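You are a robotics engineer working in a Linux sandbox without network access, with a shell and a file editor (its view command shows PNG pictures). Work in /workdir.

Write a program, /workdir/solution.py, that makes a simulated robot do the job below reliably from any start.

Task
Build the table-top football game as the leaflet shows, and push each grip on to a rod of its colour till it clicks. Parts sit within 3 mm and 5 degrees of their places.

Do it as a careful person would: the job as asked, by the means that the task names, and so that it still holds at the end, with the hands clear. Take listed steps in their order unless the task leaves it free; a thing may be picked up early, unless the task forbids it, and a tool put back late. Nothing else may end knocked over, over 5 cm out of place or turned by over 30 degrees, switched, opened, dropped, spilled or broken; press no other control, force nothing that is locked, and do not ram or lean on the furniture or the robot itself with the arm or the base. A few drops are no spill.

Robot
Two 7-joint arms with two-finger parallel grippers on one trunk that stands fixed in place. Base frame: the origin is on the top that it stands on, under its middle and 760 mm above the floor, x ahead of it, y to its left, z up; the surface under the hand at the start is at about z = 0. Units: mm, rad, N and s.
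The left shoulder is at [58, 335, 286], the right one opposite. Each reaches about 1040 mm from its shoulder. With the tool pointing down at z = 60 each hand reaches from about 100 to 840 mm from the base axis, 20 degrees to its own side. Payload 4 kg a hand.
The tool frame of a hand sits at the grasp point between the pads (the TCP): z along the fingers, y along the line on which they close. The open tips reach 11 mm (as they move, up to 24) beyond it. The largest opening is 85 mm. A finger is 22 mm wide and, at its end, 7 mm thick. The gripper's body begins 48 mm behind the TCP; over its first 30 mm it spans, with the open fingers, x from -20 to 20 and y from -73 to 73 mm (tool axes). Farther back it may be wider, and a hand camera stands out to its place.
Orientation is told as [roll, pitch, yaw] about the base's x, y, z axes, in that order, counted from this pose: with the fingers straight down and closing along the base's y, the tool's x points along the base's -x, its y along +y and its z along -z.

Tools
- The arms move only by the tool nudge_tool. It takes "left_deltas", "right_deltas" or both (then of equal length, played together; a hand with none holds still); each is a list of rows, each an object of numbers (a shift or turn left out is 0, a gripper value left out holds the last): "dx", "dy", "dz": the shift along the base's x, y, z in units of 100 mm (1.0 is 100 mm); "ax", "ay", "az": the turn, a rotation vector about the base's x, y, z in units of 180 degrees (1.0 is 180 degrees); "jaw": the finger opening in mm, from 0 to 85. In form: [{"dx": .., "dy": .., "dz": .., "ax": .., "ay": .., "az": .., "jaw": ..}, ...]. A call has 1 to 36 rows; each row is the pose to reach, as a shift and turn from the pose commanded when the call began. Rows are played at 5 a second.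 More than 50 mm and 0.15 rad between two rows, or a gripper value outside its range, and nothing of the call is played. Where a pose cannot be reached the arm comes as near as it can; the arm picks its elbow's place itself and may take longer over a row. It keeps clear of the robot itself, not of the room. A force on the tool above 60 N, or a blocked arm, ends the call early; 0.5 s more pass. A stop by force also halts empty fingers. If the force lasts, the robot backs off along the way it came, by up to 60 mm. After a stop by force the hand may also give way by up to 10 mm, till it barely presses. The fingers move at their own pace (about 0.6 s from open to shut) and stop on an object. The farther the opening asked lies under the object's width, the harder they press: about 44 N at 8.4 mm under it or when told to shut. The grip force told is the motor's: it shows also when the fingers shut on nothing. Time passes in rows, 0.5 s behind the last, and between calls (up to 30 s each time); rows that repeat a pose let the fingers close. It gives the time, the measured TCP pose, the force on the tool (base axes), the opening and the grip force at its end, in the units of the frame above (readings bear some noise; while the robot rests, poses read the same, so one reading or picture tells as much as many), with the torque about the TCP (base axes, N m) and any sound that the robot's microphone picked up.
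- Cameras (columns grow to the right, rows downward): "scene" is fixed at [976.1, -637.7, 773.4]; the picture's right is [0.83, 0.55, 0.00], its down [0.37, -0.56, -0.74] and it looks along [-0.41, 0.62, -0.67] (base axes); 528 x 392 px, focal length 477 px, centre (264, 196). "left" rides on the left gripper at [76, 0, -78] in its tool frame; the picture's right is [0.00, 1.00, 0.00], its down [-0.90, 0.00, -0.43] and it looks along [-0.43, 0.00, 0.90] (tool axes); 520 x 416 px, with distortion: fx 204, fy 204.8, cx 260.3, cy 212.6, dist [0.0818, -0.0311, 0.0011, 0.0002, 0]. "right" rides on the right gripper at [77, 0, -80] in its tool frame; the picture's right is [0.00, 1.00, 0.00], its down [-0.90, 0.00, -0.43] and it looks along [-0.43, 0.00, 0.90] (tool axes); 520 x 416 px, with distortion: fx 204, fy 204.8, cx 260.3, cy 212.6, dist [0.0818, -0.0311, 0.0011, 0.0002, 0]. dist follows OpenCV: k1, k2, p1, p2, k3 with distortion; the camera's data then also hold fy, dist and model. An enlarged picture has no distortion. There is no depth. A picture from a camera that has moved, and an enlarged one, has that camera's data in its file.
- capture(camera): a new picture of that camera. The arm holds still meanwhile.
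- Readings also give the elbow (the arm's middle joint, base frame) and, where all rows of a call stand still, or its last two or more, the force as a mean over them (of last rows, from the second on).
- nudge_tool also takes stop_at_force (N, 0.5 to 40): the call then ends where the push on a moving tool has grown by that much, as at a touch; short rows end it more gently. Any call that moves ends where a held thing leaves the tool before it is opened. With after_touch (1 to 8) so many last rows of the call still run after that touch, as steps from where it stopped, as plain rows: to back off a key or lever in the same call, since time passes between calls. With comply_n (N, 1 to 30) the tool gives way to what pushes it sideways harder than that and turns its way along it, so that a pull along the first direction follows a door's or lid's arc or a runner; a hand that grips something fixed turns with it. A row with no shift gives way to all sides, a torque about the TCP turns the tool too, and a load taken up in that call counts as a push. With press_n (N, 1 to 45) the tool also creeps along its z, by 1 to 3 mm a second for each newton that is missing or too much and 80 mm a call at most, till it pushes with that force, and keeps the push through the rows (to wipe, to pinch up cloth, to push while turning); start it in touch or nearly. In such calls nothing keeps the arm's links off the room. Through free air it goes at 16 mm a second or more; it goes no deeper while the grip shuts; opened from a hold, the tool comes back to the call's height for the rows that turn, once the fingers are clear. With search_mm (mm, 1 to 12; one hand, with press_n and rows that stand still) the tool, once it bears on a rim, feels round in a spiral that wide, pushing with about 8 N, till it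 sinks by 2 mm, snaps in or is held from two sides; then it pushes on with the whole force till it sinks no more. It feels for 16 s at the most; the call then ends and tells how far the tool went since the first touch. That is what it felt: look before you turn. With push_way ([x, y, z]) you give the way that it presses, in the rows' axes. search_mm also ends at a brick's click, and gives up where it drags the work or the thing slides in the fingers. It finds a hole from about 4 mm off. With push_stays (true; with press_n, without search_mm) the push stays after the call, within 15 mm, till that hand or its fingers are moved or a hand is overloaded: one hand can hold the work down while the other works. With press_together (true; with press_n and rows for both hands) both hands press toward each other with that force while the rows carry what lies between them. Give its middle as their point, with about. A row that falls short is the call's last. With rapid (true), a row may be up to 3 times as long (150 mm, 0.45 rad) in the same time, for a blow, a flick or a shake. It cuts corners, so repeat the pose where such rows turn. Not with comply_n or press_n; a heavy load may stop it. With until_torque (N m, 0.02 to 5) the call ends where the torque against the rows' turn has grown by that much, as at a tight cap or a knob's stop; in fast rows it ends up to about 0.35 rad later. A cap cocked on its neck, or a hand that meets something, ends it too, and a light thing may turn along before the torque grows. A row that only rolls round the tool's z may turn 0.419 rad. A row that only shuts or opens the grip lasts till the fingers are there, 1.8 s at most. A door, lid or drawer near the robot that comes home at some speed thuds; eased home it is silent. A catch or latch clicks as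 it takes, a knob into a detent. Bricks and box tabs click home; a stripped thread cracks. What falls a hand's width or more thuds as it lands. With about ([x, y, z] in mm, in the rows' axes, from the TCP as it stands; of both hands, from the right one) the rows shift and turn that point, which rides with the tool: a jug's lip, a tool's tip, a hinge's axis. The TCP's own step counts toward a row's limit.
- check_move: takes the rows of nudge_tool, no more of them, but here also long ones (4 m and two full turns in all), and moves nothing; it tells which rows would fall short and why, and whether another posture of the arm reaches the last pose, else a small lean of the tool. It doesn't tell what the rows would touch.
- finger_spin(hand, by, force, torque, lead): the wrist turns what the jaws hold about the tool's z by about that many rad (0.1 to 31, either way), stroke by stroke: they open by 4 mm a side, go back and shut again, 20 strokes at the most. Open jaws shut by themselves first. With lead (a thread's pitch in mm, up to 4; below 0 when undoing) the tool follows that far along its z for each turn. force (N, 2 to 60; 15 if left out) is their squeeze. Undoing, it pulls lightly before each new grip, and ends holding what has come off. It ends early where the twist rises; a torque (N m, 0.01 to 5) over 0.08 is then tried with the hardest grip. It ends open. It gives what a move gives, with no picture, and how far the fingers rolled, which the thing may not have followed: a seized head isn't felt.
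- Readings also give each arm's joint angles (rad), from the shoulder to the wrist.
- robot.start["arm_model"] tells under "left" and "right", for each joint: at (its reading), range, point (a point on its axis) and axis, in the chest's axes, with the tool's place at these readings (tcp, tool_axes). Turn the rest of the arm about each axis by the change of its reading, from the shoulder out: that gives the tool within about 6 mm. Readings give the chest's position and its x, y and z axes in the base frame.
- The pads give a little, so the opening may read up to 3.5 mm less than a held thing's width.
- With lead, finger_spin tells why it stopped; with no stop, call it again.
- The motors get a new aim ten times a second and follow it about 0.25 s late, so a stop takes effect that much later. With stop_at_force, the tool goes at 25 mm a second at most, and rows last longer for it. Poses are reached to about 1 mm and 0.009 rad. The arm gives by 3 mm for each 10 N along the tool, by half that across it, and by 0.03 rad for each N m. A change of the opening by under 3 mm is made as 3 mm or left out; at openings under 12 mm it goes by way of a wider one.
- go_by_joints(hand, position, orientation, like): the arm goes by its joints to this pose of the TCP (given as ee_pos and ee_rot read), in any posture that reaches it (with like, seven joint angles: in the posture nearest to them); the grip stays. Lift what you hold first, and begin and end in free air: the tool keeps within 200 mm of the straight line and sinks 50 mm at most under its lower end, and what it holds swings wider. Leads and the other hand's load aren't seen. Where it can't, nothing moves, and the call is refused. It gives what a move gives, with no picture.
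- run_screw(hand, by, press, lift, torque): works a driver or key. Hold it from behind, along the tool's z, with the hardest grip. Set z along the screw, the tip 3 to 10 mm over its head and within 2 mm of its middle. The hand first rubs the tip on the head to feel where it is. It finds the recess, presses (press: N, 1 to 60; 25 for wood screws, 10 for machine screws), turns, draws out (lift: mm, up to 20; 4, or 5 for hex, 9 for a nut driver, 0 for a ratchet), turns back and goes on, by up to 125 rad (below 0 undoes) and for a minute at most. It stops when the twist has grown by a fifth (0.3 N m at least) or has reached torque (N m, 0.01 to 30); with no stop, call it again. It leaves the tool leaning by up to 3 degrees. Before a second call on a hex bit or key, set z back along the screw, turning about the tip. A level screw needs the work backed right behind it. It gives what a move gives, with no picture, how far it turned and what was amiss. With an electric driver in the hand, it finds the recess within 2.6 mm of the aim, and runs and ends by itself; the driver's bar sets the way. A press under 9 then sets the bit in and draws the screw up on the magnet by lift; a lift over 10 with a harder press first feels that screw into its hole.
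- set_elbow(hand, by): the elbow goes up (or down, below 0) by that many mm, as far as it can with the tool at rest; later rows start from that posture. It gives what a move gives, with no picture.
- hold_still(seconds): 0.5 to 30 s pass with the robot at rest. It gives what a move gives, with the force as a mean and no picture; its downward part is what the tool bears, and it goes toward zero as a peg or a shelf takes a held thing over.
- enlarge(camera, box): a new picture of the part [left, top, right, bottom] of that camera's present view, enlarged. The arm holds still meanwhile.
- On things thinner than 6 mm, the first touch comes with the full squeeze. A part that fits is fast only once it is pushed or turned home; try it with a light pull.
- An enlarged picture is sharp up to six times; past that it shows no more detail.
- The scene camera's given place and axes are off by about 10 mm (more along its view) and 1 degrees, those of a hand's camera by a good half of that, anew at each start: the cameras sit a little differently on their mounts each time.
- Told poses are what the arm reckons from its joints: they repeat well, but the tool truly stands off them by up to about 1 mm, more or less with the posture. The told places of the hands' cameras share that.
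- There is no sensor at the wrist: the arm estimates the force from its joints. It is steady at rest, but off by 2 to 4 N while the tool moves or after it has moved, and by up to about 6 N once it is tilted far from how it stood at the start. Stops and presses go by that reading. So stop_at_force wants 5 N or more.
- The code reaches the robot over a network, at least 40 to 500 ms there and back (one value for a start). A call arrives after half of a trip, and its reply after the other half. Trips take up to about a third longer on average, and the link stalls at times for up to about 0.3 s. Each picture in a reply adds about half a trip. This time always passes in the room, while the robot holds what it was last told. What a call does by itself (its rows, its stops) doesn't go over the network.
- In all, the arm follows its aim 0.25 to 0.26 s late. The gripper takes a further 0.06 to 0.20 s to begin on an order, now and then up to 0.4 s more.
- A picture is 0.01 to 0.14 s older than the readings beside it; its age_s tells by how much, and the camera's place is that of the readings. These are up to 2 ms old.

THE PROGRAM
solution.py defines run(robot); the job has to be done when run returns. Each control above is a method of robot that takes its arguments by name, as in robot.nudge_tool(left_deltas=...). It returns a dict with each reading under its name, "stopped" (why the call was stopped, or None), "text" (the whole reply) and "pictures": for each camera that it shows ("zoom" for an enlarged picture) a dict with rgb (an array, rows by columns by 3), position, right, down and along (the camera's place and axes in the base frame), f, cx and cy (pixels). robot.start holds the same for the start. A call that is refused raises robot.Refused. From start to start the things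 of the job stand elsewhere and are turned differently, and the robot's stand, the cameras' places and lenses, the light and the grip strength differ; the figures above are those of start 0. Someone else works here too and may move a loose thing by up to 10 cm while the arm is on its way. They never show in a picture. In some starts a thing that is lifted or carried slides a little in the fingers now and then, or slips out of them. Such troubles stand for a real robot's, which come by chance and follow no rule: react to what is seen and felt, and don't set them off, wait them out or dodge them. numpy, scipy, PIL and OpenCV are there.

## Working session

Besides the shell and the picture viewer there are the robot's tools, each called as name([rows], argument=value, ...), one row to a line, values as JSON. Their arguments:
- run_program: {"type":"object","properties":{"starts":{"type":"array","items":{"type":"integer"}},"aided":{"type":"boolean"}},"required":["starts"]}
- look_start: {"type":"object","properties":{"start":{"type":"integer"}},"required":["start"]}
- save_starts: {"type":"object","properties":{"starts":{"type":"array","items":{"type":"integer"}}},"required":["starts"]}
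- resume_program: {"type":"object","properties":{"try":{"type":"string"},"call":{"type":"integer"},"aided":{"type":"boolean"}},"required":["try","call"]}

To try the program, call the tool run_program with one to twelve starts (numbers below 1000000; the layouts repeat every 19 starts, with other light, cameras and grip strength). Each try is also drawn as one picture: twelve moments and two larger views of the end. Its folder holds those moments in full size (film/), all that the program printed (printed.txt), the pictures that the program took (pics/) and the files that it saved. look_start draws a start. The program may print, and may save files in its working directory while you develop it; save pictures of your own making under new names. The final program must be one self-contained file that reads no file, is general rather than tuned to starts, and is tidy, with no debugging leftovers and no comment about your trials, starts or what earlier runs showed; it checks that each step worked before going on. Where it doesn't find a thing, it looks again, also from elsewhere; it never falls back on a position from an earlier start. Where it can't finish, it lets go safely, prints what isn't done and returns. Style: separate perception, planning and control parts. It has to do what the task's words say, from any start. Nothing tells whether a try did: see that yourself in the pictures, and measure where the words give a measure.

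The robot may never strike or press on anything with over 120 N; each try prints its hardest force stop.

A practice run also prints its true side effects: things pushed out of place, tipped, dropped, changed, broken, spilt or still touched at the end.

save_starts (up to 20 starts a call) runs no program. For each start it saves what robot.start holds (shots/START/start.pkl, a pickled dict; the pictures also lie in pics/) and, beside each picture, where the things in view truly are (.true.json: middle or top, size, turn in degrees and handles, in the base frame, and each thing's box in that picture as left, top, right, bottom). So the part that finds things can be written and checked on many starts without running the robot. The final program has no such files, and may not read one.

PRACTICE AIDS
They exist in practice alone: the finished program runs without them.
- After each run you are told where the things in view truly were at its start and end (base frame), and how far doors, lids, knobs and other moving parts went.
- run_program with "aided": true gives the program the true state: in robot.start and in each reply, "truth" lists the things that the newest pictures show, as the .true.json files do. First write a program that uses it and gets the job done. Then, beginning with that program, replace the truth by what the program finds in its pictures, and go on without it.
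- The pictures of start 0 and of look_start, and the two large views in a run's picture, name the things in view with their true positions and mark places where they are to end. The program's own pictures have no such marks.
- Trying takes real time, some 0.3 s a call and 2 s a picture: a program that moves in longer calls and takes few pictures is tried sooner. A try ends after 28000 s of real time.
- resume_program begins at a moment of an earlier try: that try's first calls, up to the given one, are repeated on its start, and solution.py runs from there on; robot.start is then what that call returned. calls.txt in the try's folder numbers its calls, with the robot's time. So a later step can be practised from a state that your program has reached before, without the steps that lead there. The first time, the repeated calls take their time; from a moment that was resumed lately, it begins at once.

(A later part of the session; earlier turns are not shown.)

```bash
cd /workdir && cat src/h_tchooser.py && cat src/k_builder.py
```

```text
# ---- Hands, grasps and places ----------------------------------------------------------

Carry = namedtuple("Carry", "cost side thing grasp goal brace", defaults=[None])  # brace: the other hand's grasp


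class Chooser:
    """Chooses which hand takes which thing, how, and where to."""

    AWKWARD = 2.8  # the cost from which on it pays to set a thing down elsewhere first

    def __init__(self, planner):
        self.planner, self.table = planner, planner.table

    def stations_at(self, side, kind, places, grasps, run_up=None):
        """For each place and grasp: the tool in the grasp, backed off and on its way in, with the postures and the cost."""
        tools, lift = (np.asarray(places)[:, None] @ [grasp.tool for grasp in grasps]).reshape(-1, 4, 4), hover_height(kind) * Z
        offsets = [lift] if run_up is None else [run_up, run_up + lift]
        tools = np.stack([tools, tools @ STAND_OFF] + [moved(tools, offset) for offset in offsets], 1)
        postures, costs = self.planner.reach(side, tools)
        return [value.reshape(len(places), len(grasps), *value.shape[1:]) for value in (tools, postures, costs)]

    def holds(self, side, thing, grasps):
        """The grasps by which a hand can take a thing where it lies, each with its cost and the arm's postures."""
        (tools,), (postures,), (costs,) = self.stations_at(side, thing.kind, [thing.pose], grasps)
        covered = thing.base is None and self.planner.is_covered(thing, thing.pose)
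        for index in np.flatnonzero(np.isfinite(costs)):
            grasp, options = grasps[index], []
            for rank, spare in enumerate(SPARES):
                room = self.planner.room_at(side, tools[index], postures[index], round(grasp.width + spare), [thing])
                if room > TIGHT:
                    options.append((0.3 * rank + 0.8 * max(0.5 - room, 0), spare))
                if not TIGHT - 5 < room < 0.5:
                    break
            if options:
                cost, spare = min(options)
                yield grasp._replace(opening=grasp.width + spare, cost=grasp.cost + cost + 0.6 * costs[index] + self.AWKWARD * covered), postures[index]

    def hold_on(self, thing):
        """The hand and the grasp by which it is easiest to take hold of a thing."""
        holds = [(side, grasp) for side in SIDES for grasp, _ in self.holds(side, thing, GRASPS[thing.kind])]
        if not holds:
            raise Trouble(f"no hand can get at the {thing.kind.name}")
        return min(holds, key=lambda hold: hold[1].cost)

    def carries(self, things, goals, grasps, run_up=None, least_room=0.0):
        """Ways to take one of some things and set it into one of some poses, the easiest first."""
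        options = []
        for thing, side in itertools.product(things, SIDES):
            holds = list(self.holds(side, thing, grasps))
            if holds:
                usable, starts = zip(*holds)
                tools, postures, costs = self.stations_at(side, thing.kind, goals, usable, run_up)
                costs += [grasp.cost for grasp in usable] + 0.15 * np.abs(postures[:, :, 0] - np.array(starts)[:, 0]).max(-1)
                options += [(Carry(costs[n, g], side, thing, usable[g], goals[n]), tools[n, g], postures[n, g])
                            for n, g in np.argwhere(np.isfinite(costs))]
        for carry, tools, postures in sorted(options, key=lambda option: option[0].cost):
            if self.planner.room_at(carry.side, tools, postures, round(carry.grasp.width + RELEASE), [carry.thing]) > least_room:
                yield carry

    def braced(self, carries, rod):
        """Those carries of a grip during which the other hand can hold the rod's short end."""
        holds = {}
        for carry in itertools.islice(carries, 200):
            side = opposite(carry.side)
            if side not in holds:
                holds[side] = sorted(self.holds(side, rod, TAIL_GRASPS), key=lambda hold: hold[0].cost)
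            if holds[side]:
                grasps, postures = zip(*holds[side])
                tools, postures, home = rod.pose @ [grasp.tool for grasp in grasps], np.array(postures), carry.goal @ carry.grasp.tool
                pushers = [self.planner.station(carry.side, moved(home, back * rod.pose[:3, 0])) for back in (0, RUN_UP)]
                room = np.minimum(self.planner.gaps_to_other(side, tools, postures[:, 0], pushers[0]),
                                  self.planner.gaps_to_other(side, tools @ STAND_OFF, postures[:, 1], pushers[1]))
                costs = [grasp.cost for grasp in grasps] + np.maximum(30 - room, 0) / 30 + np.where(room > 5, 0, np.inf)
                if np.isfinite(costs.min()):
                    yield carry._replace(cost=carry.cost + costs.min(), brace=grasps[costs.argmin()])

    def has_route(self, carry, rod=None):
        """Whether there is a clear way for a carry, and for the hand that holds the rod meanwhile."""
        planner, (side, thing, grasp), other = self.planner, carry[1:4], opposite(carry.side)
        ends = [planner.station(side, moved(where @ grasp.tool, (0, 0, hover_height(thing.kind)))) for where in (thing.pose, carry.goal)]
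        if not planner.route(side, *ends, round(grasp.width), Load(thing, inverse(grasp.tool), grasp.width, thing.pose), planner.rest(other)):
            return False
        return rod is None or planner.route(other, planner.rest(other), planner.station(other, rod.pose @ carry.brace.tool @ STAND_OFF),
                                            FULLY_OPEN, other=planner.station(side, moved(carry.goal @ grasp.tool, RUN_UP * rod.pose[:3, 0])))

    def with_route(self, carries, rod=None):
        """The first of some carries for which there is a clear way; None if there is none."""
        return next((carry for carry in itertools.islice(carries, 8) if self.has_route(carry, rod)), None)

    def fitting(self, things, goal, rod=None):
        """The best carry that fits one of some things; a grip goes on to a rod. None if there is none."""
        kind = things[0].kind
        if kind in RODS and things[0].is_astray():  # held by its shaft; once it is let go, its men swing down
            return self.with_route(self.carries(things, [goal @ turn(X, roll) for roll in range(-120, 121, 15)], ALL_ROUND[kind]))
        carries = self.carries(things, equal_poses(kind, goal), GRASPS[kind], rod and RUN_UP * rod.pose[:3, 0])
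        if rod is not None:
            carries = sorted(itertools.islice(self.braced(carries, rod), 30), key=lambda carry: carry.cost)
        return self.with_route(carries, rod)

    def relay(self, things, is_good):
        """A carry that sets one of some things down at a free place that a test finds good; None if there is none."""
        for thing in things:
            for spot in itertools.islice(self.free_places(thing), 24):
                places = [spot @ attitude for attitude in RESTS[thing.kind][0][:1 + (thing.kind in RODS)]]
                carry = self.with_route(self.carries([thing], places, shifting_grasps(thing.kind)))
                stand_in = Thing(thing.kind, carry.goal if carry else spot)
                with self.table.supposing(self.table.besides(thing) + [stand_in]):
                    if carry and is_good(stand_in):
                        return carry
        return None

    def righting(self, thing):
        """A carry that lays a thing on the table, in as good an attitude as one move allows."""
        spots = list(itertools.islice(self.free_places(thing), 16))
        for attitudes in RESTS[thing.kind]:
            places = [spot @ attitude for spot in spots for attitude in attitudes]
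            carry = self.with_route(self.carries([thing], places, ALL_ROUND[thing.kind], least_room=TIGHT))
            if carry:
                return carry
        raise Trouble(f"no hand can get the {thing.kind.name} from where it lies")

    def towards(self, things, goal, rod=None):
        """The next carry that brings one of some things to a goal: straight there, or to a handier place first."""
        if not things:
            raise Trouble("the part is not to be found")

        def is_handier(thing):
            onward = self.fitting([thing], goal, rod)
            return onward and (direct is None or onward.cost < direct.cost - 0.8)

        direct = self.fitting(things, goal, rod)
        if direct and (direct.cost < self.AWKWARD or direct.thing.kind in RODS):
            return direct
        return self.relay(things, is_handier) or direct or self.righting(things[0])

    def stays_in_reach(self, thing):
        """Whether a hand will get at a thing when its turn has come."""
        fixtures = [other for other in self.table.things if other.kind in (CASE, LEAFLET, HOLDER)]
        with self.table.supposing(fixtures + self.fitted_before(thing.kind)):
            holds = itertools.chain(*(self.holds(side, thing, shifting_grasps(thing.kind)) for side in SIDES))
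            return any(grasp.cost < self.AWKWARD for grasp, _ in holds)

    def fitted_before(self, kind):
        """The parts that may be in the case by the time that one of this kind is due."""
        seats = itertools.takewhile(lambda seat: seat.kind is not kind, SEATS)
        parts = [Thing(seat.kind, self.table.case.pose @ seat.pose) for seat in seats]
        return parts + [Thing(kind, part.pose @ GRIP_ON_ROD) for part in parts if kind in GRIPS and part.kind in RODS]

    def free_places(self, thing):
        """Frames on the table top that have room for a thing, the handiest first."""
        kind, case = thing.kind, self.table.case
        spots = np.array([spot for spot in level_grid(*WORKSPACE, 0, 25.0).reshape(-1, 3)
                          if cv2.pointPolygonTest(self.table.outline, spot[:2], True) > 0])
        tools = np.array([[shift(*spot[:2], 20) @ turn(Z, 180) @ TOOL_DOWN] for spot in spots])
        effort = sum(np.minimum(self.planner.reach(side, tools)[1], 1.5) for side in SIDES)
        effort += np.linalg.norm(spots - thing.pose[:3, 3], axis=1) / 600
        places = np.array([shift(*spot) @ turn(Z, heading(case.pose[:3, 0]) + angle) for spot in spots for angle in range(0, 360, 90)])
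        hull = kind.hull.placed(RESTS[kind][0][0])
        rims = spread(places, hull.edge_points(25))
        others = self.table.besides(thing) + self.fitted_before(RED_GRIP) + self.planner.stands
        room = np.min([other.kind.hull.placed(other.pose).distance(rims).min(1) for other in others], 0)
        on_top = [all(cv2.pointPolygonTest(self.table.outline, corner[:2], True) > -15 for corner in apply(place, hull.corners())) for place in places]
        tried = []
        for index in cheapest(effort.repeat(4) - np.minimum(room, 70) / 50 + np.where((room > 25) & on_top, 0, np.inf)):
            if all(max(apart(places[index], other)) > 60 for other in tried):
                tried.append(places[index])
                yield places[index]


# ======================================================================================
# The job
# ======================================================================================

class Builder:
    """Goes through the leaflet's steps, checks each, and tries again where one goes wrong."""

    TRIES = 7  # troubles in a row, with no step gained, after which it gives up
    ROD_LIMITS = (1.5, 3.0)  # how far a rod may be left off centre (mm), and its men off upright (degrees)

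    def __init__(self, robot):
        link, self.table = Link(robot), Table()
        self.planner = Planner(robot.start, self.table)
        self.chooser, self.crew = Chooser(self.planner), Crew(link, self.planner)
        self.lookout = Lookout(self.crew)

    def steps(self):
        """The steps of the job: what each is called, and what does it."""
        def fitting(seats):
            return [(f"fitting the {seat.kind.name}", functools.partial(self.fit_part, seat)) for seat in seats]

        steps = [("gathering fallen parts", self.gather_strays), ("making room round the case", self.make_room)]
        steps += fitting(seat for seat in SEATS if seat.kind not in STRIPS) + [("checking the rods", self.check_rods)]
        steps += fitting(seat for seat in SEATS if seat.kind in STRIPS)
        steps += [(f"pushing a grip on to the {kind.name}", functools.partial(self.fit_grip, kind)) for kind in RODS]
        return steps + [("centring the rods", self.centre_rods)]

    def build(self):
        """Does the job, and gives the names of the steps that are not done.

        After any trouble it surveys the table and goes through the steps again; those that still hold take no time."""
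        steps, furthest, troubles = self.steps(), 0, 0
        while furthest < len(steps) and troubles < self.TRIES:
            name = "looking over the table"
            try:
                self.free_hands()
                self.lookout.survey()
                for done, (name, step) in enumerate(steps, 1):
                    step()
                    if done > furthest:
                        furthest, troubles = done, 0
            except Trouble as trouble:
                print(f"While {name}: {trouble}.")
                troubles += 1
        with contextlib.suppress(Trouble):
            self.free_hands()
            for hand in self.crew.hands.values():
                self.crew.park(hand)
        return [name for name, _ in steps[furthest:]]

    # ---- Taking and leaving ------------------------------------------------------------

    def take(self, choose):
        """Picks up the thing of the carry that a function chooses; gives the hand and the carry."""
        for _ in range(4):
            carry = choose()
            hand, thing, grasp = self.crew.alone(carry.side), carry.thing, carry.grasp
            self.crew.travel(hand, self.planner.station(hand.side, thing.pose @ grasp.tool @ STAND_OFF))
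            thing.sure = False
            if self.lookout.check_loose(hand, thing):
                self.grasp(hand, thing, grasp, 4 if thing.kind is GOAL else 10)
                hand.load = Load(thing, inverse(grasp.tool), grasp.width, thing.pose)
                hand.follow(self.planner.way_up(hand.side, hand.station(), hand.load), hand.SLOW)
                return hand, carry
        raise Trouble(f"the {thing.kind.name} keeps changing its place")

    def grasp(self, hand, thing, grasp, squeeze):
        """Brings the fingers round a thing and shuts them on it."""
        if hand.feel_to(thing.pose @ grasp.tool, jaw=grasp.opening):
            hand.set_fingers(grasp.width - squeeze)
            if abs(hand.read("width") - grasp.width + 0.3) < 1.3:
                return
        self.let_go(hand, grasp.opening)
        raise Trouble(f"the fingers did not get hold of the {thing.kind.name}")

    def let_go(self, hand, opening):
        """Opens the fingers, and backs off."""
        hand.set_fingers(opening)
        hand.load = None
        self.back_off(hand)

    def back_off(self, hand):
        hand.follow([hand.tool @ STAND_OFF], (20, 5))
        hand.set_fingers(FULLY_OPEN)

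    def above(self, hand, goal):
        """The tool's pose with the hand's load above a pose."""
        return moved(goal, (0, 0, hover_height(hand.load.thing.kind))) @ inverse(hand.load.held)

    def hover(self, hand, goal):
        """Brings a hand's load above a pose, and measures how it sits in the fingers."""
        self.crew.travel(hand, self.planner.station(hand.side, self.above(hand, goal)))
        self.lookout.check_load(hand)

    def lower(self, hand, goal, depth, waver=0):
        """Sets a hand's load down, feeling its way for the last stretch; tells whether it got there."""
        held = hand.load.held
        hand.follow([moved(goal, (0, 0, depth + 8)) @ inverse(held)], hand.SLOW)
        if depth == 0 or hand.load.thing.kind not in STRIPS or self.thread(hand, moved(goal, (0, 0, depth)), waver):
            hand.feel_to(moved(goal, (0, 0, -0.7 if depth else -1.7)) @ inverse(held), step=4)
            if (hand.sensed() @ held)[2, 3] < goal[2, 3] + 2.5:
                hand.load.thing.pose = goal
                return True
        hand.follow([moved(hand.tool, (0, 0, (goal @ inverse(held) - hand.tool)[2, 3] + depth + 12))], hand.SLOW)
        return False

    def thread(self, hand, tips, waver):
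        """Brings a strip a little way down over the tips of its pins, wavering by so much; tells whether both have entered."""
        heights = np.linspace(3, -7, 4 + 20 * (waver > 0))
        sways = 0.5 * waver * np.sin(np.outer(np.arange(len(heights))[::-1], (1.2, 0.9, 0.7)))
        places = [tips @ shift(along, across, height) @ turn(Z, 0.8 * spin) for height, (along, across, spin) in zip(heights, sways)]
        hand.play([place @ inverse(hand.load.held) for place in places], stop_at_force=12)
        ends = np.outer((-0.5, 0.5), X) * hand.load.thing.kind.size
        return apply(self.lookout.check_load(hand), ends)[:, 2].max() < tips[2, 3] - 3.5

    def put_down(self, hand, place):
        """Leaves a hand's load at a free place."""
        self.hover(hand, place)
        if not self.lower(hand, place, 0):
            raise Trouble(f"there is something under the {hand.load.thing.kind.name}")
        hand.load.thing.sure = True
        self.let_go(hand, hand.load.width + RELEASE)

    def get_rid_of(self, hand):
        """Leaves a hand's load where it lay, or at another free place, or at the worst on what is under it."""
        thing, origin = hand.load.thing, hand.load.origin
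        attitude = max(sum(RESTS[thing.kind], []), key=lambda attitude: attitude[2, :3] @ origin[2, :3])
        for place in itertools.chain([origin], (spot @ attitude for spot in itertools.islice(self.chooser.free_places(thing), 6))):
            with contextlib.suppress(Trouble):
                if hand.holds():
                    return self.put_down(hand, place)
        if hand.holds():
            hand.feel_to(moved(hand.tool, (0, 0, -hand.tool[2, 3])), force=6)
        self.let_go(hand, hand.opening() + RELEASE)

    def free_hand(self, hand):
        """Leaves a hand empty, open and high above the table."""
        if hand.holds():
            self.get_rid_of(hand)
        elif hand.opening() < FULLY_OPEN - 5:
            self.let_go(hand, hand.opening() + RELEASE)
        if self.table.case is None:
            hand.follow([moved(hand.tool, (0, 0, max(0, 370 - hand.tool[2, 3])))])
        else:
            self.crew.park(hand)

    def free_hands(self):
        """Frees both hands, the empty ones first; one that is shut in by the other gets a second turn."""
        waiting = []
        for hand in sorted(self.crew.outermost_first(), key=Hand.holds):
            try:
                self.free_hand(hand)
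            except Trouble:
                waiting.append(hand)
        for hand in waiting:
            self.free_hand(hand)

    def set_aside(self, hand, carry):
        """Ends a carry to a free place; a part that may tip over there is looked at afterwards."""
        self.put_down(hand, carry.goal)
        carry.thing.pose = face_up(carry.thing.kind, carry.goal)
        if carry.thing.is_astray() and not self.lookout.inspect(carry.thing):
            raise Trouble(f"the {carry.thing.kind.name} did not stay where it was put")

    def take_for(self, kind, goal, rod=None):
        """Picks up a part in such a way that it can be fitted, by way of another place if need be."""
        for _ in range(3):
            hand, carry = self.take(lambda: self.chooser.towards(self.table.loose(kind), goal, rod))
            if apart(carry.goal, goal)[0] < 1:
                return hand, carry
            self.set_aside(hand, carry)
        raise Trouble(f"no hand can bring the {kind.name} to its place")

    # ---- The steps ---------------------------------------------------------------------

    def gather_strays(self):
        """Lays the parts that have fallen on the table, the right way up; a rod goes straight to its place in its turn."""
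        for _ in range(6):
            strays = [thing for thing in self.table.things if thing.is_astray() and thing.kind not in RODS]
            if not strays:
                return
            self.set_aside(*self.take(lambda: self.chooser.righting(strays[0])))
        raise Trouble("a part cannot be got the right way up")

    def make_room(self):
        """Moves the parts that would be out of reach under the rods' ends."""
        for thing in [thing for kind in STRIPS + GRIPS for thing in self.table.loose(kind)]:
            carry = not self.chooser.stays_in_reach(thing) and self.chooser.relay([thing], self.chooser.stays_in_reach)
            if carry:
                before = thing.pose
                hand, carry = self.take(lambda: carry if thing.pose is before else self.chooser.towards([thing], carry.goal))
                self.put_down(hand, carry.goal)

    def fit_part(self, seat):
        """Sets a part into the case."""
        case = self.table.case
        part = self.table.fitted_at(seat.kind, case.pose @ seat.pose)
        if part:
            return None if part.sure else self.lookout.confirm(part)
        hand, carry = self.take_for(seat.kind, case.pose @ seat.pose)
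        local = inverse(case.pose) @ carry.goal
        for waver in (0, 1, 1.5, 2):
            self.lookout.check_case(hand, self.above(hand, case.pose @ local))
            self.hover(hand, case.pose @ local)
            if self.lower(hand, case.pose @ local, seat.depth, waver):
                carry.thing.base = case
                self.let_go(hand, carry.grasp.width + RELEASE)
                return self.lookout.confirm(carry.thing, [hand])
        raise Trouble(f"the {seat.kind.name} does not go down into its place")

    def check_rods(self):
        """Makes sure that no rod has been knocked out of its notches, before the rails shut them in."""
        if not self.table.fitted(RAIL):
            watcher = next(self.lookout.watchers(self.table.case.pose[:3, 3]))
            for kind in RODS:
                self.lookout.confirm(self.table.fitted(kind)[0], [watcher])

    def fit_grip(self, kind):
        """Pushes a grip on to a rod while the other hand holds the rod's short end."""
        rod = self.table.fitted(kind)[0]
        if self.table.fitted_at(GRIP_OF[kind], rod.pose @ GRIP_ON_ROD):
            return
        pusher, carry = self.take_for(GRIP_OF[kind], rod.pose @ GRIP_ON_ROD, rod)
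        holder, grip, local = self.crew.hands[opposite(pusher.side)], carry.thing, inverse(rod.pose) @ carry.goal

        def aim(back, up=0.0):
            return rod.pose @ shift(back, 0, up) @ local @ inverse(pusher.load.held)

        self.lookout.check_case(pusher, self.above(pusher, rod.pose @ shift(RUN_UP) @ local))
        self.lookout.check_rod(pusher, rod)
        self.hover(pusher, rod.pose @ shift(RUN_UP) @ local)
        pusher.follow([aim(RUN_UP)], pusher.SLOW)
        self.crew.travel(holder, self.planner.station(holder.side, rod.pose @ carry.brace.tool @ STAND_OFF))
        self.lookout.check_rod(holder, rod)
        self.grasp(holder, rod, carry.brace, 6)
        for up in (0, 0, 2, -2, 4, -4):
            self.lookout.check_rod(pusher, rod)
            self.lookout.check_load(pusher)
            pusher.follow([aim(GRIP_DEPTH + 4.5, up)], pusher.SLOW)
            if self.crew.press_home(pusher, holder, -rod.pose[:3, 0], GRIP_DEPTH - 2):
                break
            pusher.feel_to(aim(RUN_UP), force=20)
        else:
            raise Trouble("the grip did not click")
        pusher.load, grip.pose, grip.base = None, rod.pose @ local, rod
        holder.set_fingers(carry.brace.opening)
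        self.set_right(pusher, rod, self.lookout.check_rod(pusher, rod)[0], 0)
        for hand in self.crew.outermost_first():
            self.back_off(hand)

    def set_right(self, hand, rod, slide, roll):
        """With a hand on a rod's grip, undoes the rod's slide and roll, and opens the fingers."""
        hand.feel_to(rod.pose @ shift(-slide) @ turn(X, -roll) @ inverse(rod.pose) @ hand.tool)
        self.table.move(rod, rod.pose @ shift(-slide))
        hand.set_fingers(2 * GRIP_RADIUS + RELEASE)

    def centre_rods(self):
        """Inspects the rods, and corrects those that are off centre or whose men lean."""
        rods = [self.table.fitted(kind)[0] for kind in RODS]
        for _ in range(8):
            watcher = next(self.lookout.watchers(self.table.case.pose[:3, 3]))
            errors = {rod: self.lookout.check_rod(watcher, rod) for rod in rods}
            rod = max(rods, key=lambda rod: np.abs(np.divide(errors[rod], self.ROD_LIMITS)).max())
            if np.all(np.abs(errors[rod]) < self.ROD_LIMITS):
                return
            grip = self.table.fitted_at(GRIP_OF[rod.kind], rod.pose @ GRIP_ON_ROD)
            side, grasp = self.chooser.hold_on(grip)
            hand = self.crew.alone(side)
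            self.crew.travel(hand, self.planner.station(side, grip.pose @ grasp.tool @ STAND_OFF))
            self.lookout.check_rod(hand, rod)
            self.grasp(hand, grip, grasp, 4)
            self.set_right(hand, rod, errors[rod][0], np.clip(errors[rod][1], -30, 30))
            self.back_off(hand)
        raise Trouble("a rod does not stay centred and upright")


def run(robot):
    left_undone = Builder(robot).build()
    print("Not done: " + "; ".join(left_undone) + "." if left_undone else "The game is built.")
```

```bash
cd /workdir && cat src/j_lookout.py && cat devlib.py && cat /tmp/r1.py /tmp/r10.py dev_rec.py dev_chaos.py
```

```text
class Lookout:
    """Takes the cameras where they are needed, and keeps the beliefs about the table true to what they see."""

    HEIGHT, CLOSE = 450, 270  # of a camera that surveys, and of one that inspects the case
    ABOVE_ALL, ABOVE_PARTS = 275, 140  # heights that clear all that stands on the table, and all but the leaflet
    # For each round of a survey: the support that a find needs, and where each hand looks (from the case: ahead, left).
    ROUNDS = ((0.58, {"left": ((-240, 60), (-130, 330), (110, 330)), "right": ((130, 0), (100, -290), (-150, -290), (-240, -60))}),
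              (0.48, {"left": ((0, 0), (220, 130), (0, 470), (-300, 330)), "right": ((0, -130), (220, -200), (0, -470), (-300, -330))}))

    def __init__(self, crew):
        self.crew, self.planner, self.table = crew, crew.planner, crew.planner.table
        self.detours = itertools.cycle(np.vstack([(0, 0), ring(60, 5)]))  # so that each survey looks from other places

    @contextlib.contextmanager
    def aloft(self, ceiling):
        """For a while, the hands stay above a height."""
        for hand in self.crew.hands.values():
            self.crew.park(hand)
        self.planner.ceiling = ceiling
        try:
            yield
        finally:
            self.planner.ceiling = 0.0

    def look_down(self, side, target, radius=280, height=HEIGHT):
        hand = self.crew.alone(side)
        self.crew.travel(hand, self.planner.viewpoint(side, target, height, hand.station().posture))
        return hand.look(target[None], radius)

    def seek_case(self):
        """Roughly where the case is: by the fixed camera, or else by those on the hands."""
        where = spot_case(View(self.crew.link.call("capture", camera="scene")["pictures"]["scene"]))
        for side, spot in itertools.product(SIDES, ((500, 0), (400, 350), (150, 500))):
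            if where is None:
                where = spot_case(self.look_down(side, np.array([spot[0], spot[1] if side == "left" else -spot[1], 0.0]), 600))
        if where is None:
            raise Trouble("the case is not to be seen")
        return where

    def calibrate(self, side, case):
        """Measures how a hand's camera sits on its mount; gives the pose of the case."""
        hand, tools, views, fits = self.crew.alone(side), [], [], []
        for _ in range(9):
            station = self.planner.viewpoint(side, case[:3, 3], self.HEIGHT, hand.station().posture, unlike=tools)
            tools.append(station.tool)
            self.crew.travel(hand, station)
            view = hand.look(apply(case, CASE.points), 20)
            rough = spot_case(view)
            found = None if rough is None else fit([view], CASE, rough, anywhere(rough), reaches=(8, 4, 2, 1, 0.8))
            if found and found.support > 0.7 and found.seen > 0.4:
                views, fits, case = views[-3:] + [view], fits[-3:] + [found], levelled(found.pose, 0)
                if len(views) == 4:
                    correction, case, miss = solve_mount(views, fits)
                    if miss < 4:
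                        hand.correction, hand.gains = correction, np.median([view.gains for view in views], 0)
                        return case
        raise Trouble(f"the {side} camera's views of the case do not agree")

    def survey(self):
        """Finds the case and all loose things afresh."""
        with self.aloft(self.ABOVE_ALL):
            where = self.seek_case()
            for side, hand in self.crew.hands.items():
                if hand.correction is None:
                    where = self.calibrate(side, where)
            self.table.case = self.table.case or Thing(CASE, where)
            self.refind_case(self.look_down("right", where[:3, 3], 200))
            things = [self.table.case] + [thing for thing in self.table.things if thing.base is not None]
            middle, views = self.table.case.pose[:3, 3] + (*next(self.detours), 0), []
            for least, spots in self.ROUNDS:
                for side, spot in [(side, spot) for side in SIDES[::-1] for spot in spots[side]]:
                    with contextlib.suppress(Trouble):
                        views.append(self.look_down(side, middle + apply(turn(Z, heading(middle)), (*spot, 0))))
                things += take_stock(views, things + self.planner.stands, least)
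                if len(things) > sum(STOCK.values()):
                    break
        for kind in (LEAFLET, HOLDER):
            things += [] if any(thing.kind is kind for thing in things) else self.table.loose(kind)
        known, self.table.things = self.table.things, things
        points = np.vstack([thing.points() for thing in things + self.planner.stands])
        self.table.outline = cv2.convexHull(points[:, :2].astype(np.float32)) if not known else self.table.outline
        if not self.table.loose(LEAFLET):
            raise Trouble("the leaflet is not to be seen")
        for thing in [thing for thing in things if known and thing.kind in PARTS and thing.kind not in RODS and thing.base is None]:
            if not any(old.sure and not old.is_astray() and old.kind is thing.kind and apart(old.pose, thing.pose)[0] < 8 for old in known):
                self.inspect(thing)
        for kind in PARTS:
            self.seek_strays(kind, views)

    def seek_strays(self, kind, views):
        """Looks for the parts of a kind that the views of a survey have not shown in their usual attitude."""
        def is_missing():
            return len(self.table.loose(kind) + self.table.fitted(kind)) < STOCK[kind]

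        for spot in stray_spots(views, kind, self.table.things + self.planner.stands, self.table.outline[:, 0]) if is_missing() else ():
            thing = Thing(kind, shift(*spot))
            if is_missing() and self.inspect(thing):
                self.table.things.append(thing)

    def inspect(self, thing):
        """Measures from several sides how a part lies that is about where it is thought to be; tells whether it is there."""
        kind, spot, views = thing.kind, thing.pose[:3, 3], []
        with self.aloft(self.ABOVE_PARTS):
            for side in SIDES if spot[1] > 0 else SIDES[::-1]:
                for aside in np.vstack([(0, 0), ring(230, 5)]) if len(views) < 4 else ():
                    with contextlib.suppress(Trouble):
                        hand = self.crew.alone(side)
                        self.crew.travel(hand, self.planner.viewpoint(side, spot * (1, 1, 0), 320, hand.station().posture, aside))
                        views.append(hand.look(spot[None], 0.6 * kind.size.max() + 25))
        found = views and find_stray(views, kind, self.table.besides(thing) + self.planner.stands, spot)
        if not found or found.support < 0.42:
            return False
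        thing.pose, thing.sure, thing.conviction = face_up(kind, found.pose), True, 0.0
        if max(np.divide(apart(thing.pose, levelled(thing.pose, kind.rest)), (2.5, 2.5))) < 1:
            thing.pose = levelled(thing.pose, kind.rest)
        if is_seated(kind, inverse(self.table.case.pose) @ thing.pose):
            thing.base = self.table.case
        return True

    def refind_case(self, view):
        """Finds the case anywhere in a view."""
        case, rough = self.table.case, spot_case(view)
        if rough is not None:
            self.table.move(case, rough)
            found = fit([view], CASE, rough, on_table(rough), boxes_of(self.table.besides(case)), (8, 4, 2, 1, 0.8))
        if rough is None or found.support < 0.6:
            raise Trouble("the case is not where it was")
        self.table.move(case, found.pose)

    def cover(self, *left_out):
        """The boxes of all that may hide a thing, with each load where its hand is now."""
        for hand in self.crew.hands.values():
            if hand.load:
                hand.load.thing.pose = hand.tool @ hand.load.held
        return boxes_of(self.table.besides(*left_out))

    def check_case(self, hand, tool):
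        """Measures the case anew, from a place near a pose of the hand where its camera sees the lines."""
        case = self.table.case
        self.crew.travel(hand, self.planner.peek(hand.side, tool, hand.opening(), hand.load))
        found = fit([hand.look(apply(case.pose, CASE.marks))], CASE, case.pose, near(case.pose), self.cover(case))
        if found.support < 0.7:
            raise Trouble("the case is not where it was")
        self.table.move(case, found.pose)

    def check_loose(self, hand, thing):
        """Measures a loose thing anew from where a hand is; tells whether it lies as it was thought to."""
        def merit(found):
            return found.support + 0.3 * (thing.kind in GRIPS and hole_agrees(view, found.pose))

        def best_from(start):
            fits = [fit([view], thing.kind, start, on_table(start), self.cover(thing), reaches) for reaches in ((5, 3, 1.5, 0.8, 0.6), (2, 1, 0.6))]
            return max(fits, key=lambda found: found.support)

        view, before = hand.look(thing.points(), 15), thing.pose
        found = best_from(before)
        if thing.kind in GRIPS + (GOAL,):
            turned = best_from(before @ turn(Z, 180))
            conviction = thing.conviction + found.seen * (merit(found) - merit(turned))
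            found, thing.conviction = turned if conviction < 0 else found, abs(conviction)
        if found.support < 0.42 or found.seen < 0.25:
            raise Trouble(f"the {thing.kind.name} is not where it was")
        thing.pose = found.pose
        distance, angle = apart(before, found.pose)
        return distance < 8 and angle < 6

    def check_load(self, hand):
        """Measures how the thing that a hand holds sits in its fingers; gives the thing's pose."""
        kind, held = hand.load.thing.kind, hand.load.held
        view = hand.look(apply(hand.tool @ held, kind.points), 10)
        found = fit_in_fingers(view, kind, view.tool @ held, view.tool @ shift(z=tip_reach(hand.opening()) - 6))
        if found.support < 0.4:
            raise Trouble(f"the {kind.name} does not sit in the fingers as it should")
        hand.load = hand.load._replace(held=inverse(view.tool) @ found.pose)
        return found.pose

    def check_rod(self, hand, rod, least=0.38):
        """Measures a rod in the case anew; gives how far it has slid and rolled from its seat, in mm and degrees."""
        seat = self.table.case.pose @ seat_of(rod.kind).pose
        view, fits, slid = hand.look(rod.points(), 10), [], apply(inverse(seat), rod.pose[:3, 3])[0]
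        for roll, slide in itertools.product((0, 20, -20, 45, -45, 80, -80), (slid, -8, 8)):
            if all(found.support < 0.6 for found in fits):
                start = seat @ shift(slide) @ turn(X, roll)
                fits.append(fit([view], rod.kind, start, in_notches(start), self.cover(rod)))
        found = max(fits, key=lambda found: found.support)
        if found.support < least:
            raise Trouble(f"the {rod.kind.name} is not in its notches")
        slide, _, _, roll, _, _ = to_vector(inverse(seat) @ found.pose)
        self.table.move(rod, found.pose @ turn(X, -np.degrees(roll)))
        return slide, np.degrees(roll)

    def sits(self, hand, part):
        """Whether a hand's camera shows a part where it was put."""
        if part.kind in RODS:
            with contextlib.suppress(Trouble):
                self.check_rod(hand, part, 0.55)
                return is_seated(part.kind, inverse(self.table.case.pose) @ part.pose)
            return False
        found = fit([hand.look(part.points(), 8)], part.kind, part.pose, near(part.pose), self.cover(part))
        return found.support > 0.55 and apart(part.pose, found.pose)[0] < 2.5

    def watchers(self, target):
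        """Each hand in turn, with its camera close above a point of the case."""
        for side in SIDES if target[1] > 0 else SIDES[::-1]:
            hand = self.crew.alone(side)
            self.check_case(hand, self.planner.viewpoint(side, target, self.CLOSE, hand.station().posture).tool)
            yield hand

    def confirm(self, part, hands=()):
        """Makes sure that a part sits where it was put; if it does not, it counts as loose again."""
        part.sure = any(self.sits(hand, part) for hand in itertools.chain(hands, self.watchers(part.pose[:3, 3] * (1, 1, 0))))
        if not part.sure:
            part.base = None
            raise Trouble(f"the {part.kind.name} does not sit in its place")
import glob,pickle,time,json,sys
for f in sorted(glob.glob('/workdir/src/[a-z]_*.py')): exec(compile(open(f).read(),f,'exec'))
exec(open('/workdir/devtruth.py').read())
np.set_printoptions(precision=2,suppress=True,linewidth=220)
def rec(n,s='*'): return pickle.load(open(glob.glob(f'/workdir/runs/{int(n):03d}_start{s}/rec.pkl')[0],'rb'))
def unpack(p): return {**p,'rgb':cv2.imdecode(np.frombuffer(p['rgb'],np.uint8),1)}
def pic(R,k): return unpack(next(iter(R['log'][k-1][2]['pictures'].values())))
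def gains_of(R,side):
    if ('g',side) not in R: R['g',side]=np.median([View(pic(R,k)).gains for k,m in R['meta'].items() if isinstance(k,int) and m['tag']=='calibrate' and m['side']==side],0)
    return R['g',side]
def view_of(R,k,corr=None):
    m=R['meta'].get(k,{}); c=corr if corr is not None else m.get('correction'); v=View(pic(R,k),np.eye(4) if c is None else c,gains_of(R,m['side']) if 'side' in m and m.get('tag')!='calibrate' else None)
    if 'side' in m: v.tool=v.told@inverse(CAMERA_MOUNT); v.hidden=v.cover([b.corners() for b in hand_boxes(v.tool,m['opening'])],0.5)
    return v
def canvas(R,k,s=1): return cv2.resize(pic(R,k)['rgb'][:,:,::-1],None,fx=s,fy=s,interpolation=cv2.INTER_CUBIC)
def dots(im,v,pts,col,s=1,r=0):
    for p in v.project(pts)[0]:
        if np.abs(p).max()<5000: cv2.circle(im,tuple(int(round(x)) for x in (p+0.5)*s-0.5),r,col,-1)
def sheet(ims,cols,name='a'):
    h=max(i.shape[0] for i in ims); w=max(i.shape[1] for i in ims)
    ims=[cv2.copyMakeBorder(i,0,h-i.shape[0],0,w-i.shape[1],0) for i in ims]
    while len(ims)%cols: ims.append(np.zeros_like(ims[0]))
    cv2.imwrite(f'/workdir/v/{name}.png',np.vstack([np.hstack(ims[i:i+cols]) for i in range(0,len(ims),cols)]))
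KINDS = {k.name: k for k in (CASE,STAND) + tuple(STOCK)}
def terr(kind, p, truth):
    c = [(t, truth_pose(t)[1]) for t in truth if truth_pose(t)[0] is kind]
    if not c: return '(?)'
    e, t = min(c, key=lambda t: np.linalg.norm(t[1][:3, 3] - p[:3, 3])); d = inverse(t) @ p; a = heading(d[:3, 0])
    if kind in STRIPS + (HOLDER,): a = (a + 90) % 180 - 90
    return '(%.1f %.1f %.1f|%.1f%s)' % (*d[:3, 3], a, '' if e['tilt'] in (0, 90) else ' tilt %s' % e['tilt'])
def stocks(R):
    for k,m in R['meta'].items():
        if isinstance(k,tuple) and k[0]=='stock':
            yield k[1],[view_of(R,c) for c in m['calls']],[Thing(KINDS[n],p,base=(None if n in ('leaflet','rod holder') or 'wanted' not in m and not b else 1)) for (n,p),b in zip(m['known'],m.get('based',[1]*99))],m.get('least',0.45),[t for c in m['calls'] for t in R['log'][c-1][2].get('truth',[])]
def refit(R,f,**k):
    a=dict(views=[view_of(R,c) for c in f.get('calls',[f['call']])],kind=KINDS[f['kind']],start=f['start'],leeway=Leeway(*f['leeway']),cover=[Box(*b) for b in f['cover']],reaches=f['reaches']); a.update(k); return fit(**a)
def overlay(R,call,kind,where,cover=(),s=1.5):
    v=view_of(R,call); im=canvas(R,call,s); G=outline_samples(v,kind,where)
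    if len(kind.marks): G.append((*line_samples(v,kind,where),'line'))
    for p,n,c in G:
        if len(p):
            o,q=measure_offsets(v,p,n,c,0.6); o[q==0]=np.nan; hid=(v.read(v.hidden,v.project(p)[0],1.0)>0.1)|blocked(v.eye,p,cover)
            dots(im,v,p[~hid&np.isfinite(o)],(0,255,0),s,1); dots(im,v,p[~hid&~np.isfinite(o)],(255,0,255),s,1); dots(im,v,p[hid],(128,128,128),s,0)
    cv2.putText(im,str(call),(5,20),0,0.7,(0,255,255),2); return im
def state(a):
    """a Builder (present code) in the state that replay.py saved"""
    import os,subprocess,types
    f='v/state_%s.pkl'%a.replace(':','_')
    if not os.path.exists(f): subprocess.run([sys.executable,'replay.py',a])
    S=pickle.load(open(f,'rb')); B=Builder(types.SimpleNamespace(start=S['start'])); T=B.table; B.crew.link.readings={**B.crew.link.readings,**S['readings']}
    T.things=[Thing(KINDS[n],p) for n,p,_ in S['things']]; T.outline=S['outline']; T.case=next((t for t in T.things if t.kind is CASE),None)
    for t,(_,_,b) in zip(T.things,S['things']): t.base=None if b is None else T.things[b]
    for s,h in S['hands'].items():
        H=B.crew.hands[s]; H.tool,H.correction=h['tool'],h['correction']; H.load=h['load'] and Load(T.things[h['load'][0]],*h['load'][1:])
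    return B
def why_route(P,side,start,goal,opening,load=None,other=None):
    g0=P.gaps
    def gaps(side,tools,postures,opening,ignore=(),load=None,other=None):
        r=g0(side,tools,postures,opening,ignore,load,other); print('  room',r.round().astype(int)[:60], 'other', P.gaps_to_other(side,np.asarray(tools),postures,other).min() if other else '', 'zmax',np.asarray(tools)[:,2,3].max().round()); return r
    P.gaps=gaps; r=P.route(side,start,goal,opening,load,other); del P.gaps; print('route',r is not None)
def strays(R):
    return {k[1]:([view_of(R,c) for c in m['calls']],KINDS[m['kind']],[Thing(KINDS[n],p) for n,p in m['known']],m['spot'],m) for k,m in R['meta'].items() if isinstance(k,tuple) and k[0]=='stray'}
exec(open('devlib.py').read())
B=state('27:42:285'); P=B.planner; H=B.crew.hands['left']
st=H.station(); print(st.tool, st.posture)
goal=P.rest('left'); print(goal.posture)
print('first',P.arms['left'].solve(st.tool[None],st.posture[2]))
why_route(P,'left',st,goal,85,None,B.crew.hands['right'].station())
R=rec(27,42)
for k in range(272,286): n,kw,r=R['log'][k-1]; print(k,n,np.round(r.get('left_ee_pos',0)),np.round(r.get('left_joint angles',0),2),np.round(r.get('left_elbow',0)))
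print([(t.kind.name,t.pose[:3,3].round(),round(heading(t.pose[:3,0]))) for t in B.table.things if t.base is None])
exec(open('devlib.py').read())
B=state('27:42:285'); P=B.planner; A=P.arms['left']; T=B.table
for k in (BLUE_BAR,RED_BAR):
    t=T.loose(k)[0]; t.pose=T.case.pose@seat_of(k).pose; t.base=T.case
rod=T.fitted(RED_DEFENCE)[0]
c=B.chooser.towards(T.loose(RED_GRIP),rod.pose@GRIP_ON_ROD,rod); print(c.side,c.cost,c.goal[:3,3])
goal=P.station('left',rod.pose@c.brace.tool@STAND_OFF); print(goal.tool,goal.posture)
other=Station(P.arms['right'].forward(np.array([[-0.648,0.822,-0.337,1.482,0.319,0.894,2.559]]))[2][0],np.array([-0.648,0.822,-0.337,1.482,0.319,0.894,2.559]))
st=P.rest('left'); print(P.can_swing('left',st,goal,other))
way=P.route('left',st,goal,85,None,other); sw=P.swing_within('left',way,other); print(len(way),sw)
for i in range(0,len(way),5): print(i,way[i].tool[:3,3].round(),way[i].posture)
print(way[sw[1]].tool[:3,3],way[sw[1]].posture)
Q=np.linspace(way[sw[0]].posture,way[sw[1]].posture,12); TT=A.forward(Q)[2]
for a,t,g in zip(Q,TT,P.gaps('left',TT,Q,85)): print(a,t[:3,3].round(),round(g))


# ---- development only: recording ----
import pickle as _pickle, traceback as _tb, sys as _sys, time as _time
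np.set_printoptions(precision=2, suppress=True, linewidth=220)
KINDS = {k.name: k for k in (CASE,) + tuple(STOCK)}
import builtins as _bi
_LOG = []; QUIET = ('best_fit', 'attempt', 'refined')
def print(*a):
    line = ' '.join(str(x) for x in a); _LOG.append(line)
    if line.startswith(('While', 'Not done', 'The game', 'Traceback', 'calls', 'FINAL')) or 'lower False' in line or 'press False' in line or 'REFUSED nudge' in line: _bi.print(line[:1500] if 'Traceback' in line else line[:90])
class Recorder:
    def __init__(s, robot):
        s._r = robot; s.start = robot.start; s.Refused = robot.Refused; s.log = []; s.meta = {}; s.fits = []; s.seen = {}; s.note(robot.start)
    def note(s, reply):
        if reply.get('truth'):
            s.newest = reply['truth']
            for t in s.newest: s.seen[t['name'], tuple(t['centre'])] = t
    newest = []
    def __getattr__(s, name):
        def call(**kw):
            try: reply = getattr(s._r, name)(**kw)
            except s.Refused as e:
                s.log.append((name, kw, str(e))); print('   [%d] REFUSED' % len(s.log), name, str(e)[:150]); raise
            slim = dict(reply)
            if name in ('enlarge', 'capture'):
                slim['pictures'] = {k: {**p, 'rgb': cv2.imencode('.png', np.ascontiguousarray(p['rgb']))[1].tobytes()} for k, p in slim['pictures'].items()}
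            else: slim.pop('pictures', None)
            s.log.append((name, kw, slim)); s.note(reply)
            extra = [l for l in reply['text'].split('\n') if l.strip() and not l.startswith(('time', 'left_', 'right_', 'chest', 'truth', 'Pic', 'pic', 'stops so far', 'left joints allow', 'right joints allow'))]
            if reply['stopped'] or (extra and name not in ('enlarge', 'capture', 'set_elbow')): print('   [%d %s]' % (len(s.log), name), reply['stopped'], '|', ' / '.join(extra)[:200])
            return reply
        return call
    def save(s):
        if not hasattr(s._r, 'replaying') or s._r.replaying is not True: _pickle.dump(dict(start=s.start, log=s.log, meta=s.meta, fits=s.fits), open('rec.pkl', 'wb')); open('log.txt', 'w').write('\n'.join(_LOG) + '\n')
def terr(kind, p, truth=None):
    c = [(t, truth_pose(t)[1]) for t in (REC.newest if truth is None else truth) if truth_pose(t)[0] is kind]
    if not c: return '(?)'
    e, t = min(c, key=lambda t: np.linalg.norm(t[1][:3, 3] - p[:3, 3])); d = inverse(t) @ p; a = heading(d[:3, 0])
    if kind in STRIPS + (HOLDER,): a = (a + 90) % 180 - 90
    return '(%.1f %.1f %.1f|%.1f%s)' % (*d[:3, 3], a, '' if e['tilt'] in (0, 90) else ' tilt %s' % e['tilt'])
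def _hooks():
    global fit, solve_mount, take_stock, fit_in_fingers, find_stray, stray_spots
    fit0, look0, mount0, stock0, insist0, take0, lower0, press0 = fit, Hand.look, solve_mount, take_stock, Builder.steps, Builder.take, Builder.lower, Crew.press_home
    fs0, ss0 = find_stray, stray_spots
    fif0 = fit_in_fingers
    def fit_in_fingers(view, kind, start, pads):
        f = fif0(view, kind, start, pads)
        REC.fits.append(dict(call=view.call, who='check_load', kind=kind.name, start=start, pads=pads, leeway=tuple(in_fingers(pads)), cover=[], reaches=(2, 1, 0.6, 0.5), pose=f.pose, support=f.support, seen=f.seen))
        print('  %3d %-12s %-16s s%.2f v%.2f d%s err%s' % (view.call, 'check_load', kind.name, f.support, f.seen, (to_vector(inverse(start) @ f.pose) * [1, 1, 1, 57.3, 57.3, 57.3]).round(1), terr(kind, f.pose)))
        return f
    def fit(views, kind, start, leeway, cover=(), reaches=(5, 3, 1.5, 0.8, 0.6)):
        view = views[0]; f = fit0(views, kind, start, leeway, cover, reaches); fr = _sys._getframe(1)
        while fr.f_code.co_name.startswith('<'): fr = fr.f_back
        who = fr.f_code.co_name
        if who not in QUIET:
            REC.fits.append(dict(call=getattr(view, 'call', 0), calls=[getattr(v, 'call', 0) for v in views], who=who, kind=kind.name, start=start, leeway=tuple(leeway), cover=[tuple(b) for b in cover], reaches=reaches, pose=f.pose, support=f.support, seen=f.seen))
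            if who != 'calibrate' or f.support < 0.9: print('  %3d %-12s %-16s s%.2f v%.2f d%s err%s' % (getattr(view, 'call', 0), who, kind.name, f.support, f.seen, (to_vector(inverse(start) @ f.pose) * [1, 1, 1, 57.3, 57.3, 57.3]).round(1), terr(kind, f.pose)))
        return f
    def look(h, *a, **k):
        v = look0(h, *a, **k); v.call = len(REC.log); fr = _sys._getframe(1)
        REC.meta[v.call] = dict(tag=fr.f_code.co_name, side=h.side, opening=h.opening(), correction=h.correction); return v
    def solve_mount(v, f):
        r = mount0(v, f); print('  mount', to_vector(r[0]) * [1, 1, 1, 1e3, 1e3, 1e3], 'miss %.1f' % r[2], terr(CASE, r[1])); return r
    def take_stock(views, known, least):
        L = stock0(views, known, least); T = [t for v in views for t in REC.log[v.call - 1][2].get('truth', [])]
        REC.meta['stock', len(REC.log)] = dict(calls=[v.call for v in views], known=[(t.kind.name, t.pose) for t in known], based=[t.base is not None for t in known], least=least)
        print('  stock', ' '.join(t.kind.name.replace(' ', '')[:7] + terr(t.kind, t.pose, T) for t in L)); return L
    def insist(b):
        def wrap(name, step):
            def go():
                n = len(REC.log); _LOG.append('== %s call %d t %.0f' % (name, n, b.crew.link.readings['time'])); step()
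                if len(REC.log) == n: _LOG.pop()
            return name, go
        return [wrap(*s) for s in insist0(b)]
    def find_stray(views, kind, known, spot):
        t0 = _time.process_time(); f = fs0(views, kind, known, spot); T = [t for v in views for t in REC.log[v.call - 1][2].get('truth', [])]
        REC.meta['stray', len(REC.log)] = dict(calls=[v.call for v in views], known=[(t.kind.name, t.pose) for t in known], kind=kind.name, spot=spot, pose=f and f.pose)
        print('   [%d] stray' % len(REC.log), kind.name, 'views', len(views), f and 's%.2f at %s up %s' % (f.support, f.pose[:3, 3].round(), f.pose[2, :3]), 'true', sorted({(*t['centre'], t['tilt']) for t in T if t['name'] == kind.name}, key=lambda c: np.linalg.norm(c[:3] - spot))[:1], '%.0fs' % (_time.process_time() - t0)); return f
    def stray_spots(views, kind, known, area):
        S = ss0(views, kind, known, area); REC.meta['spots', len(REC.log), kind.name] = dict(calls=[v.call for v in views], known=[(t.kind.name, t.pose) for t in known], kind=kind.name, area=area)
        print('  %d spots' % len(REC.log), kind.name, [s.round() for s in S]); return S
    def take(b, choose):
        h, c = take0(b, choose); print('  took', h.side, 'cost %.1f lean %.0f open +%.0f width %.1f' % (c.cost, np.degrees(np.arccos(min(1, -h.tool[2, 2]))), c.grasp.opening - c.grasp.width, h.read('width')), 'to', c.goal[:3, 3].round()); return h, c
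    def lower(b, h, goal, *a):
        aim = goal @ inverse(h.load.held); r = lower0(b, h, goal, *a); print('  lower', r, (h.sensed() - aim)[:3, 3], h.read('ft_force')); return r
    def press(c, p, h, way, limit):
        n = len(REC.log); r = press0(c, p, h, way, limit)
        print('  press', r, ' '.join('%.0f' % (-np.dot(x[2][p.side + '_ft_force'], way)) for x in REC.log[n:])); return r
    Hand.look, Builder.steps, Builder.take, Builder.lower, Crew.press_home = look, insist, take, lower, press
_hooks(); _run0 = run
def run(robot):
    global REC
    REC = Recorder(robot); t0 = _time.process_time()
    try: _run0(REC)
    except Exception: print(_tb.format_exc()[-1500:])
    print('calls', len(REC.log), 'cpu %.0f' % (_time.process_time() - t0))
    REC.save()


# ---- development only: lets parts go in mid-carry ----
def _chaos():
    follow0, take0, state = Hand.follow, Builder.take, dict(armed=None, done=set(), rng=None)
    def take(b, choose):
        state['armed'] = None; h, c = take0(b, choose)
        if state['rng'] is None: state['rng'] = np.random.default_rng(CHAOS_SEED + int(abs(REC.start['left_ee_pos'][0]) * 10))
        key = (c.thing.kind.name, len(b.table.fitted(c.thing.kind))); group = key[0].split()[-1]
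        if key not in state['done'] and c.goal[2, 3] > 30 and not c.thing.is_astray():
            state['done'].add(key)
            if state['rng'].random() < CHAOS[group]: state['armed'] = state['rng'].uniform(*CHAOS_AT)
        return h, c
    def follow(h, path, pace=Hand.FAST, jaw=None):
        if state['armed'] is None or h.load is None or len(path) < 5: return follow0(h, path, pace, jaw)
        n = max(int(len(path) * state['armed']), 2); state['armed'] = None; w = h.load.width
        follow0(h, path[:n], pace); h.play([moved(h.tool, (3 * k, 2 * k, 0)) for k in range(1, 4)], jaw=w + 12); h.set_fingers(w - 10)
        if h.holds(): h.set_fingers(w + 20); h.set_fingers(w - 10)
        raise Trouble('CHAOS drop at %s' % h.tool[:3, 3].round())
    Hand.follow, Builder.take = follow, take
CHAOS, CHAOS_SEED, CHAOS_AT = dict(goal=0.7, rod=0.5, rail=0.5, bar=0.5, grip=0.3), 0, (0.35, 1.0)
_chaos()
```

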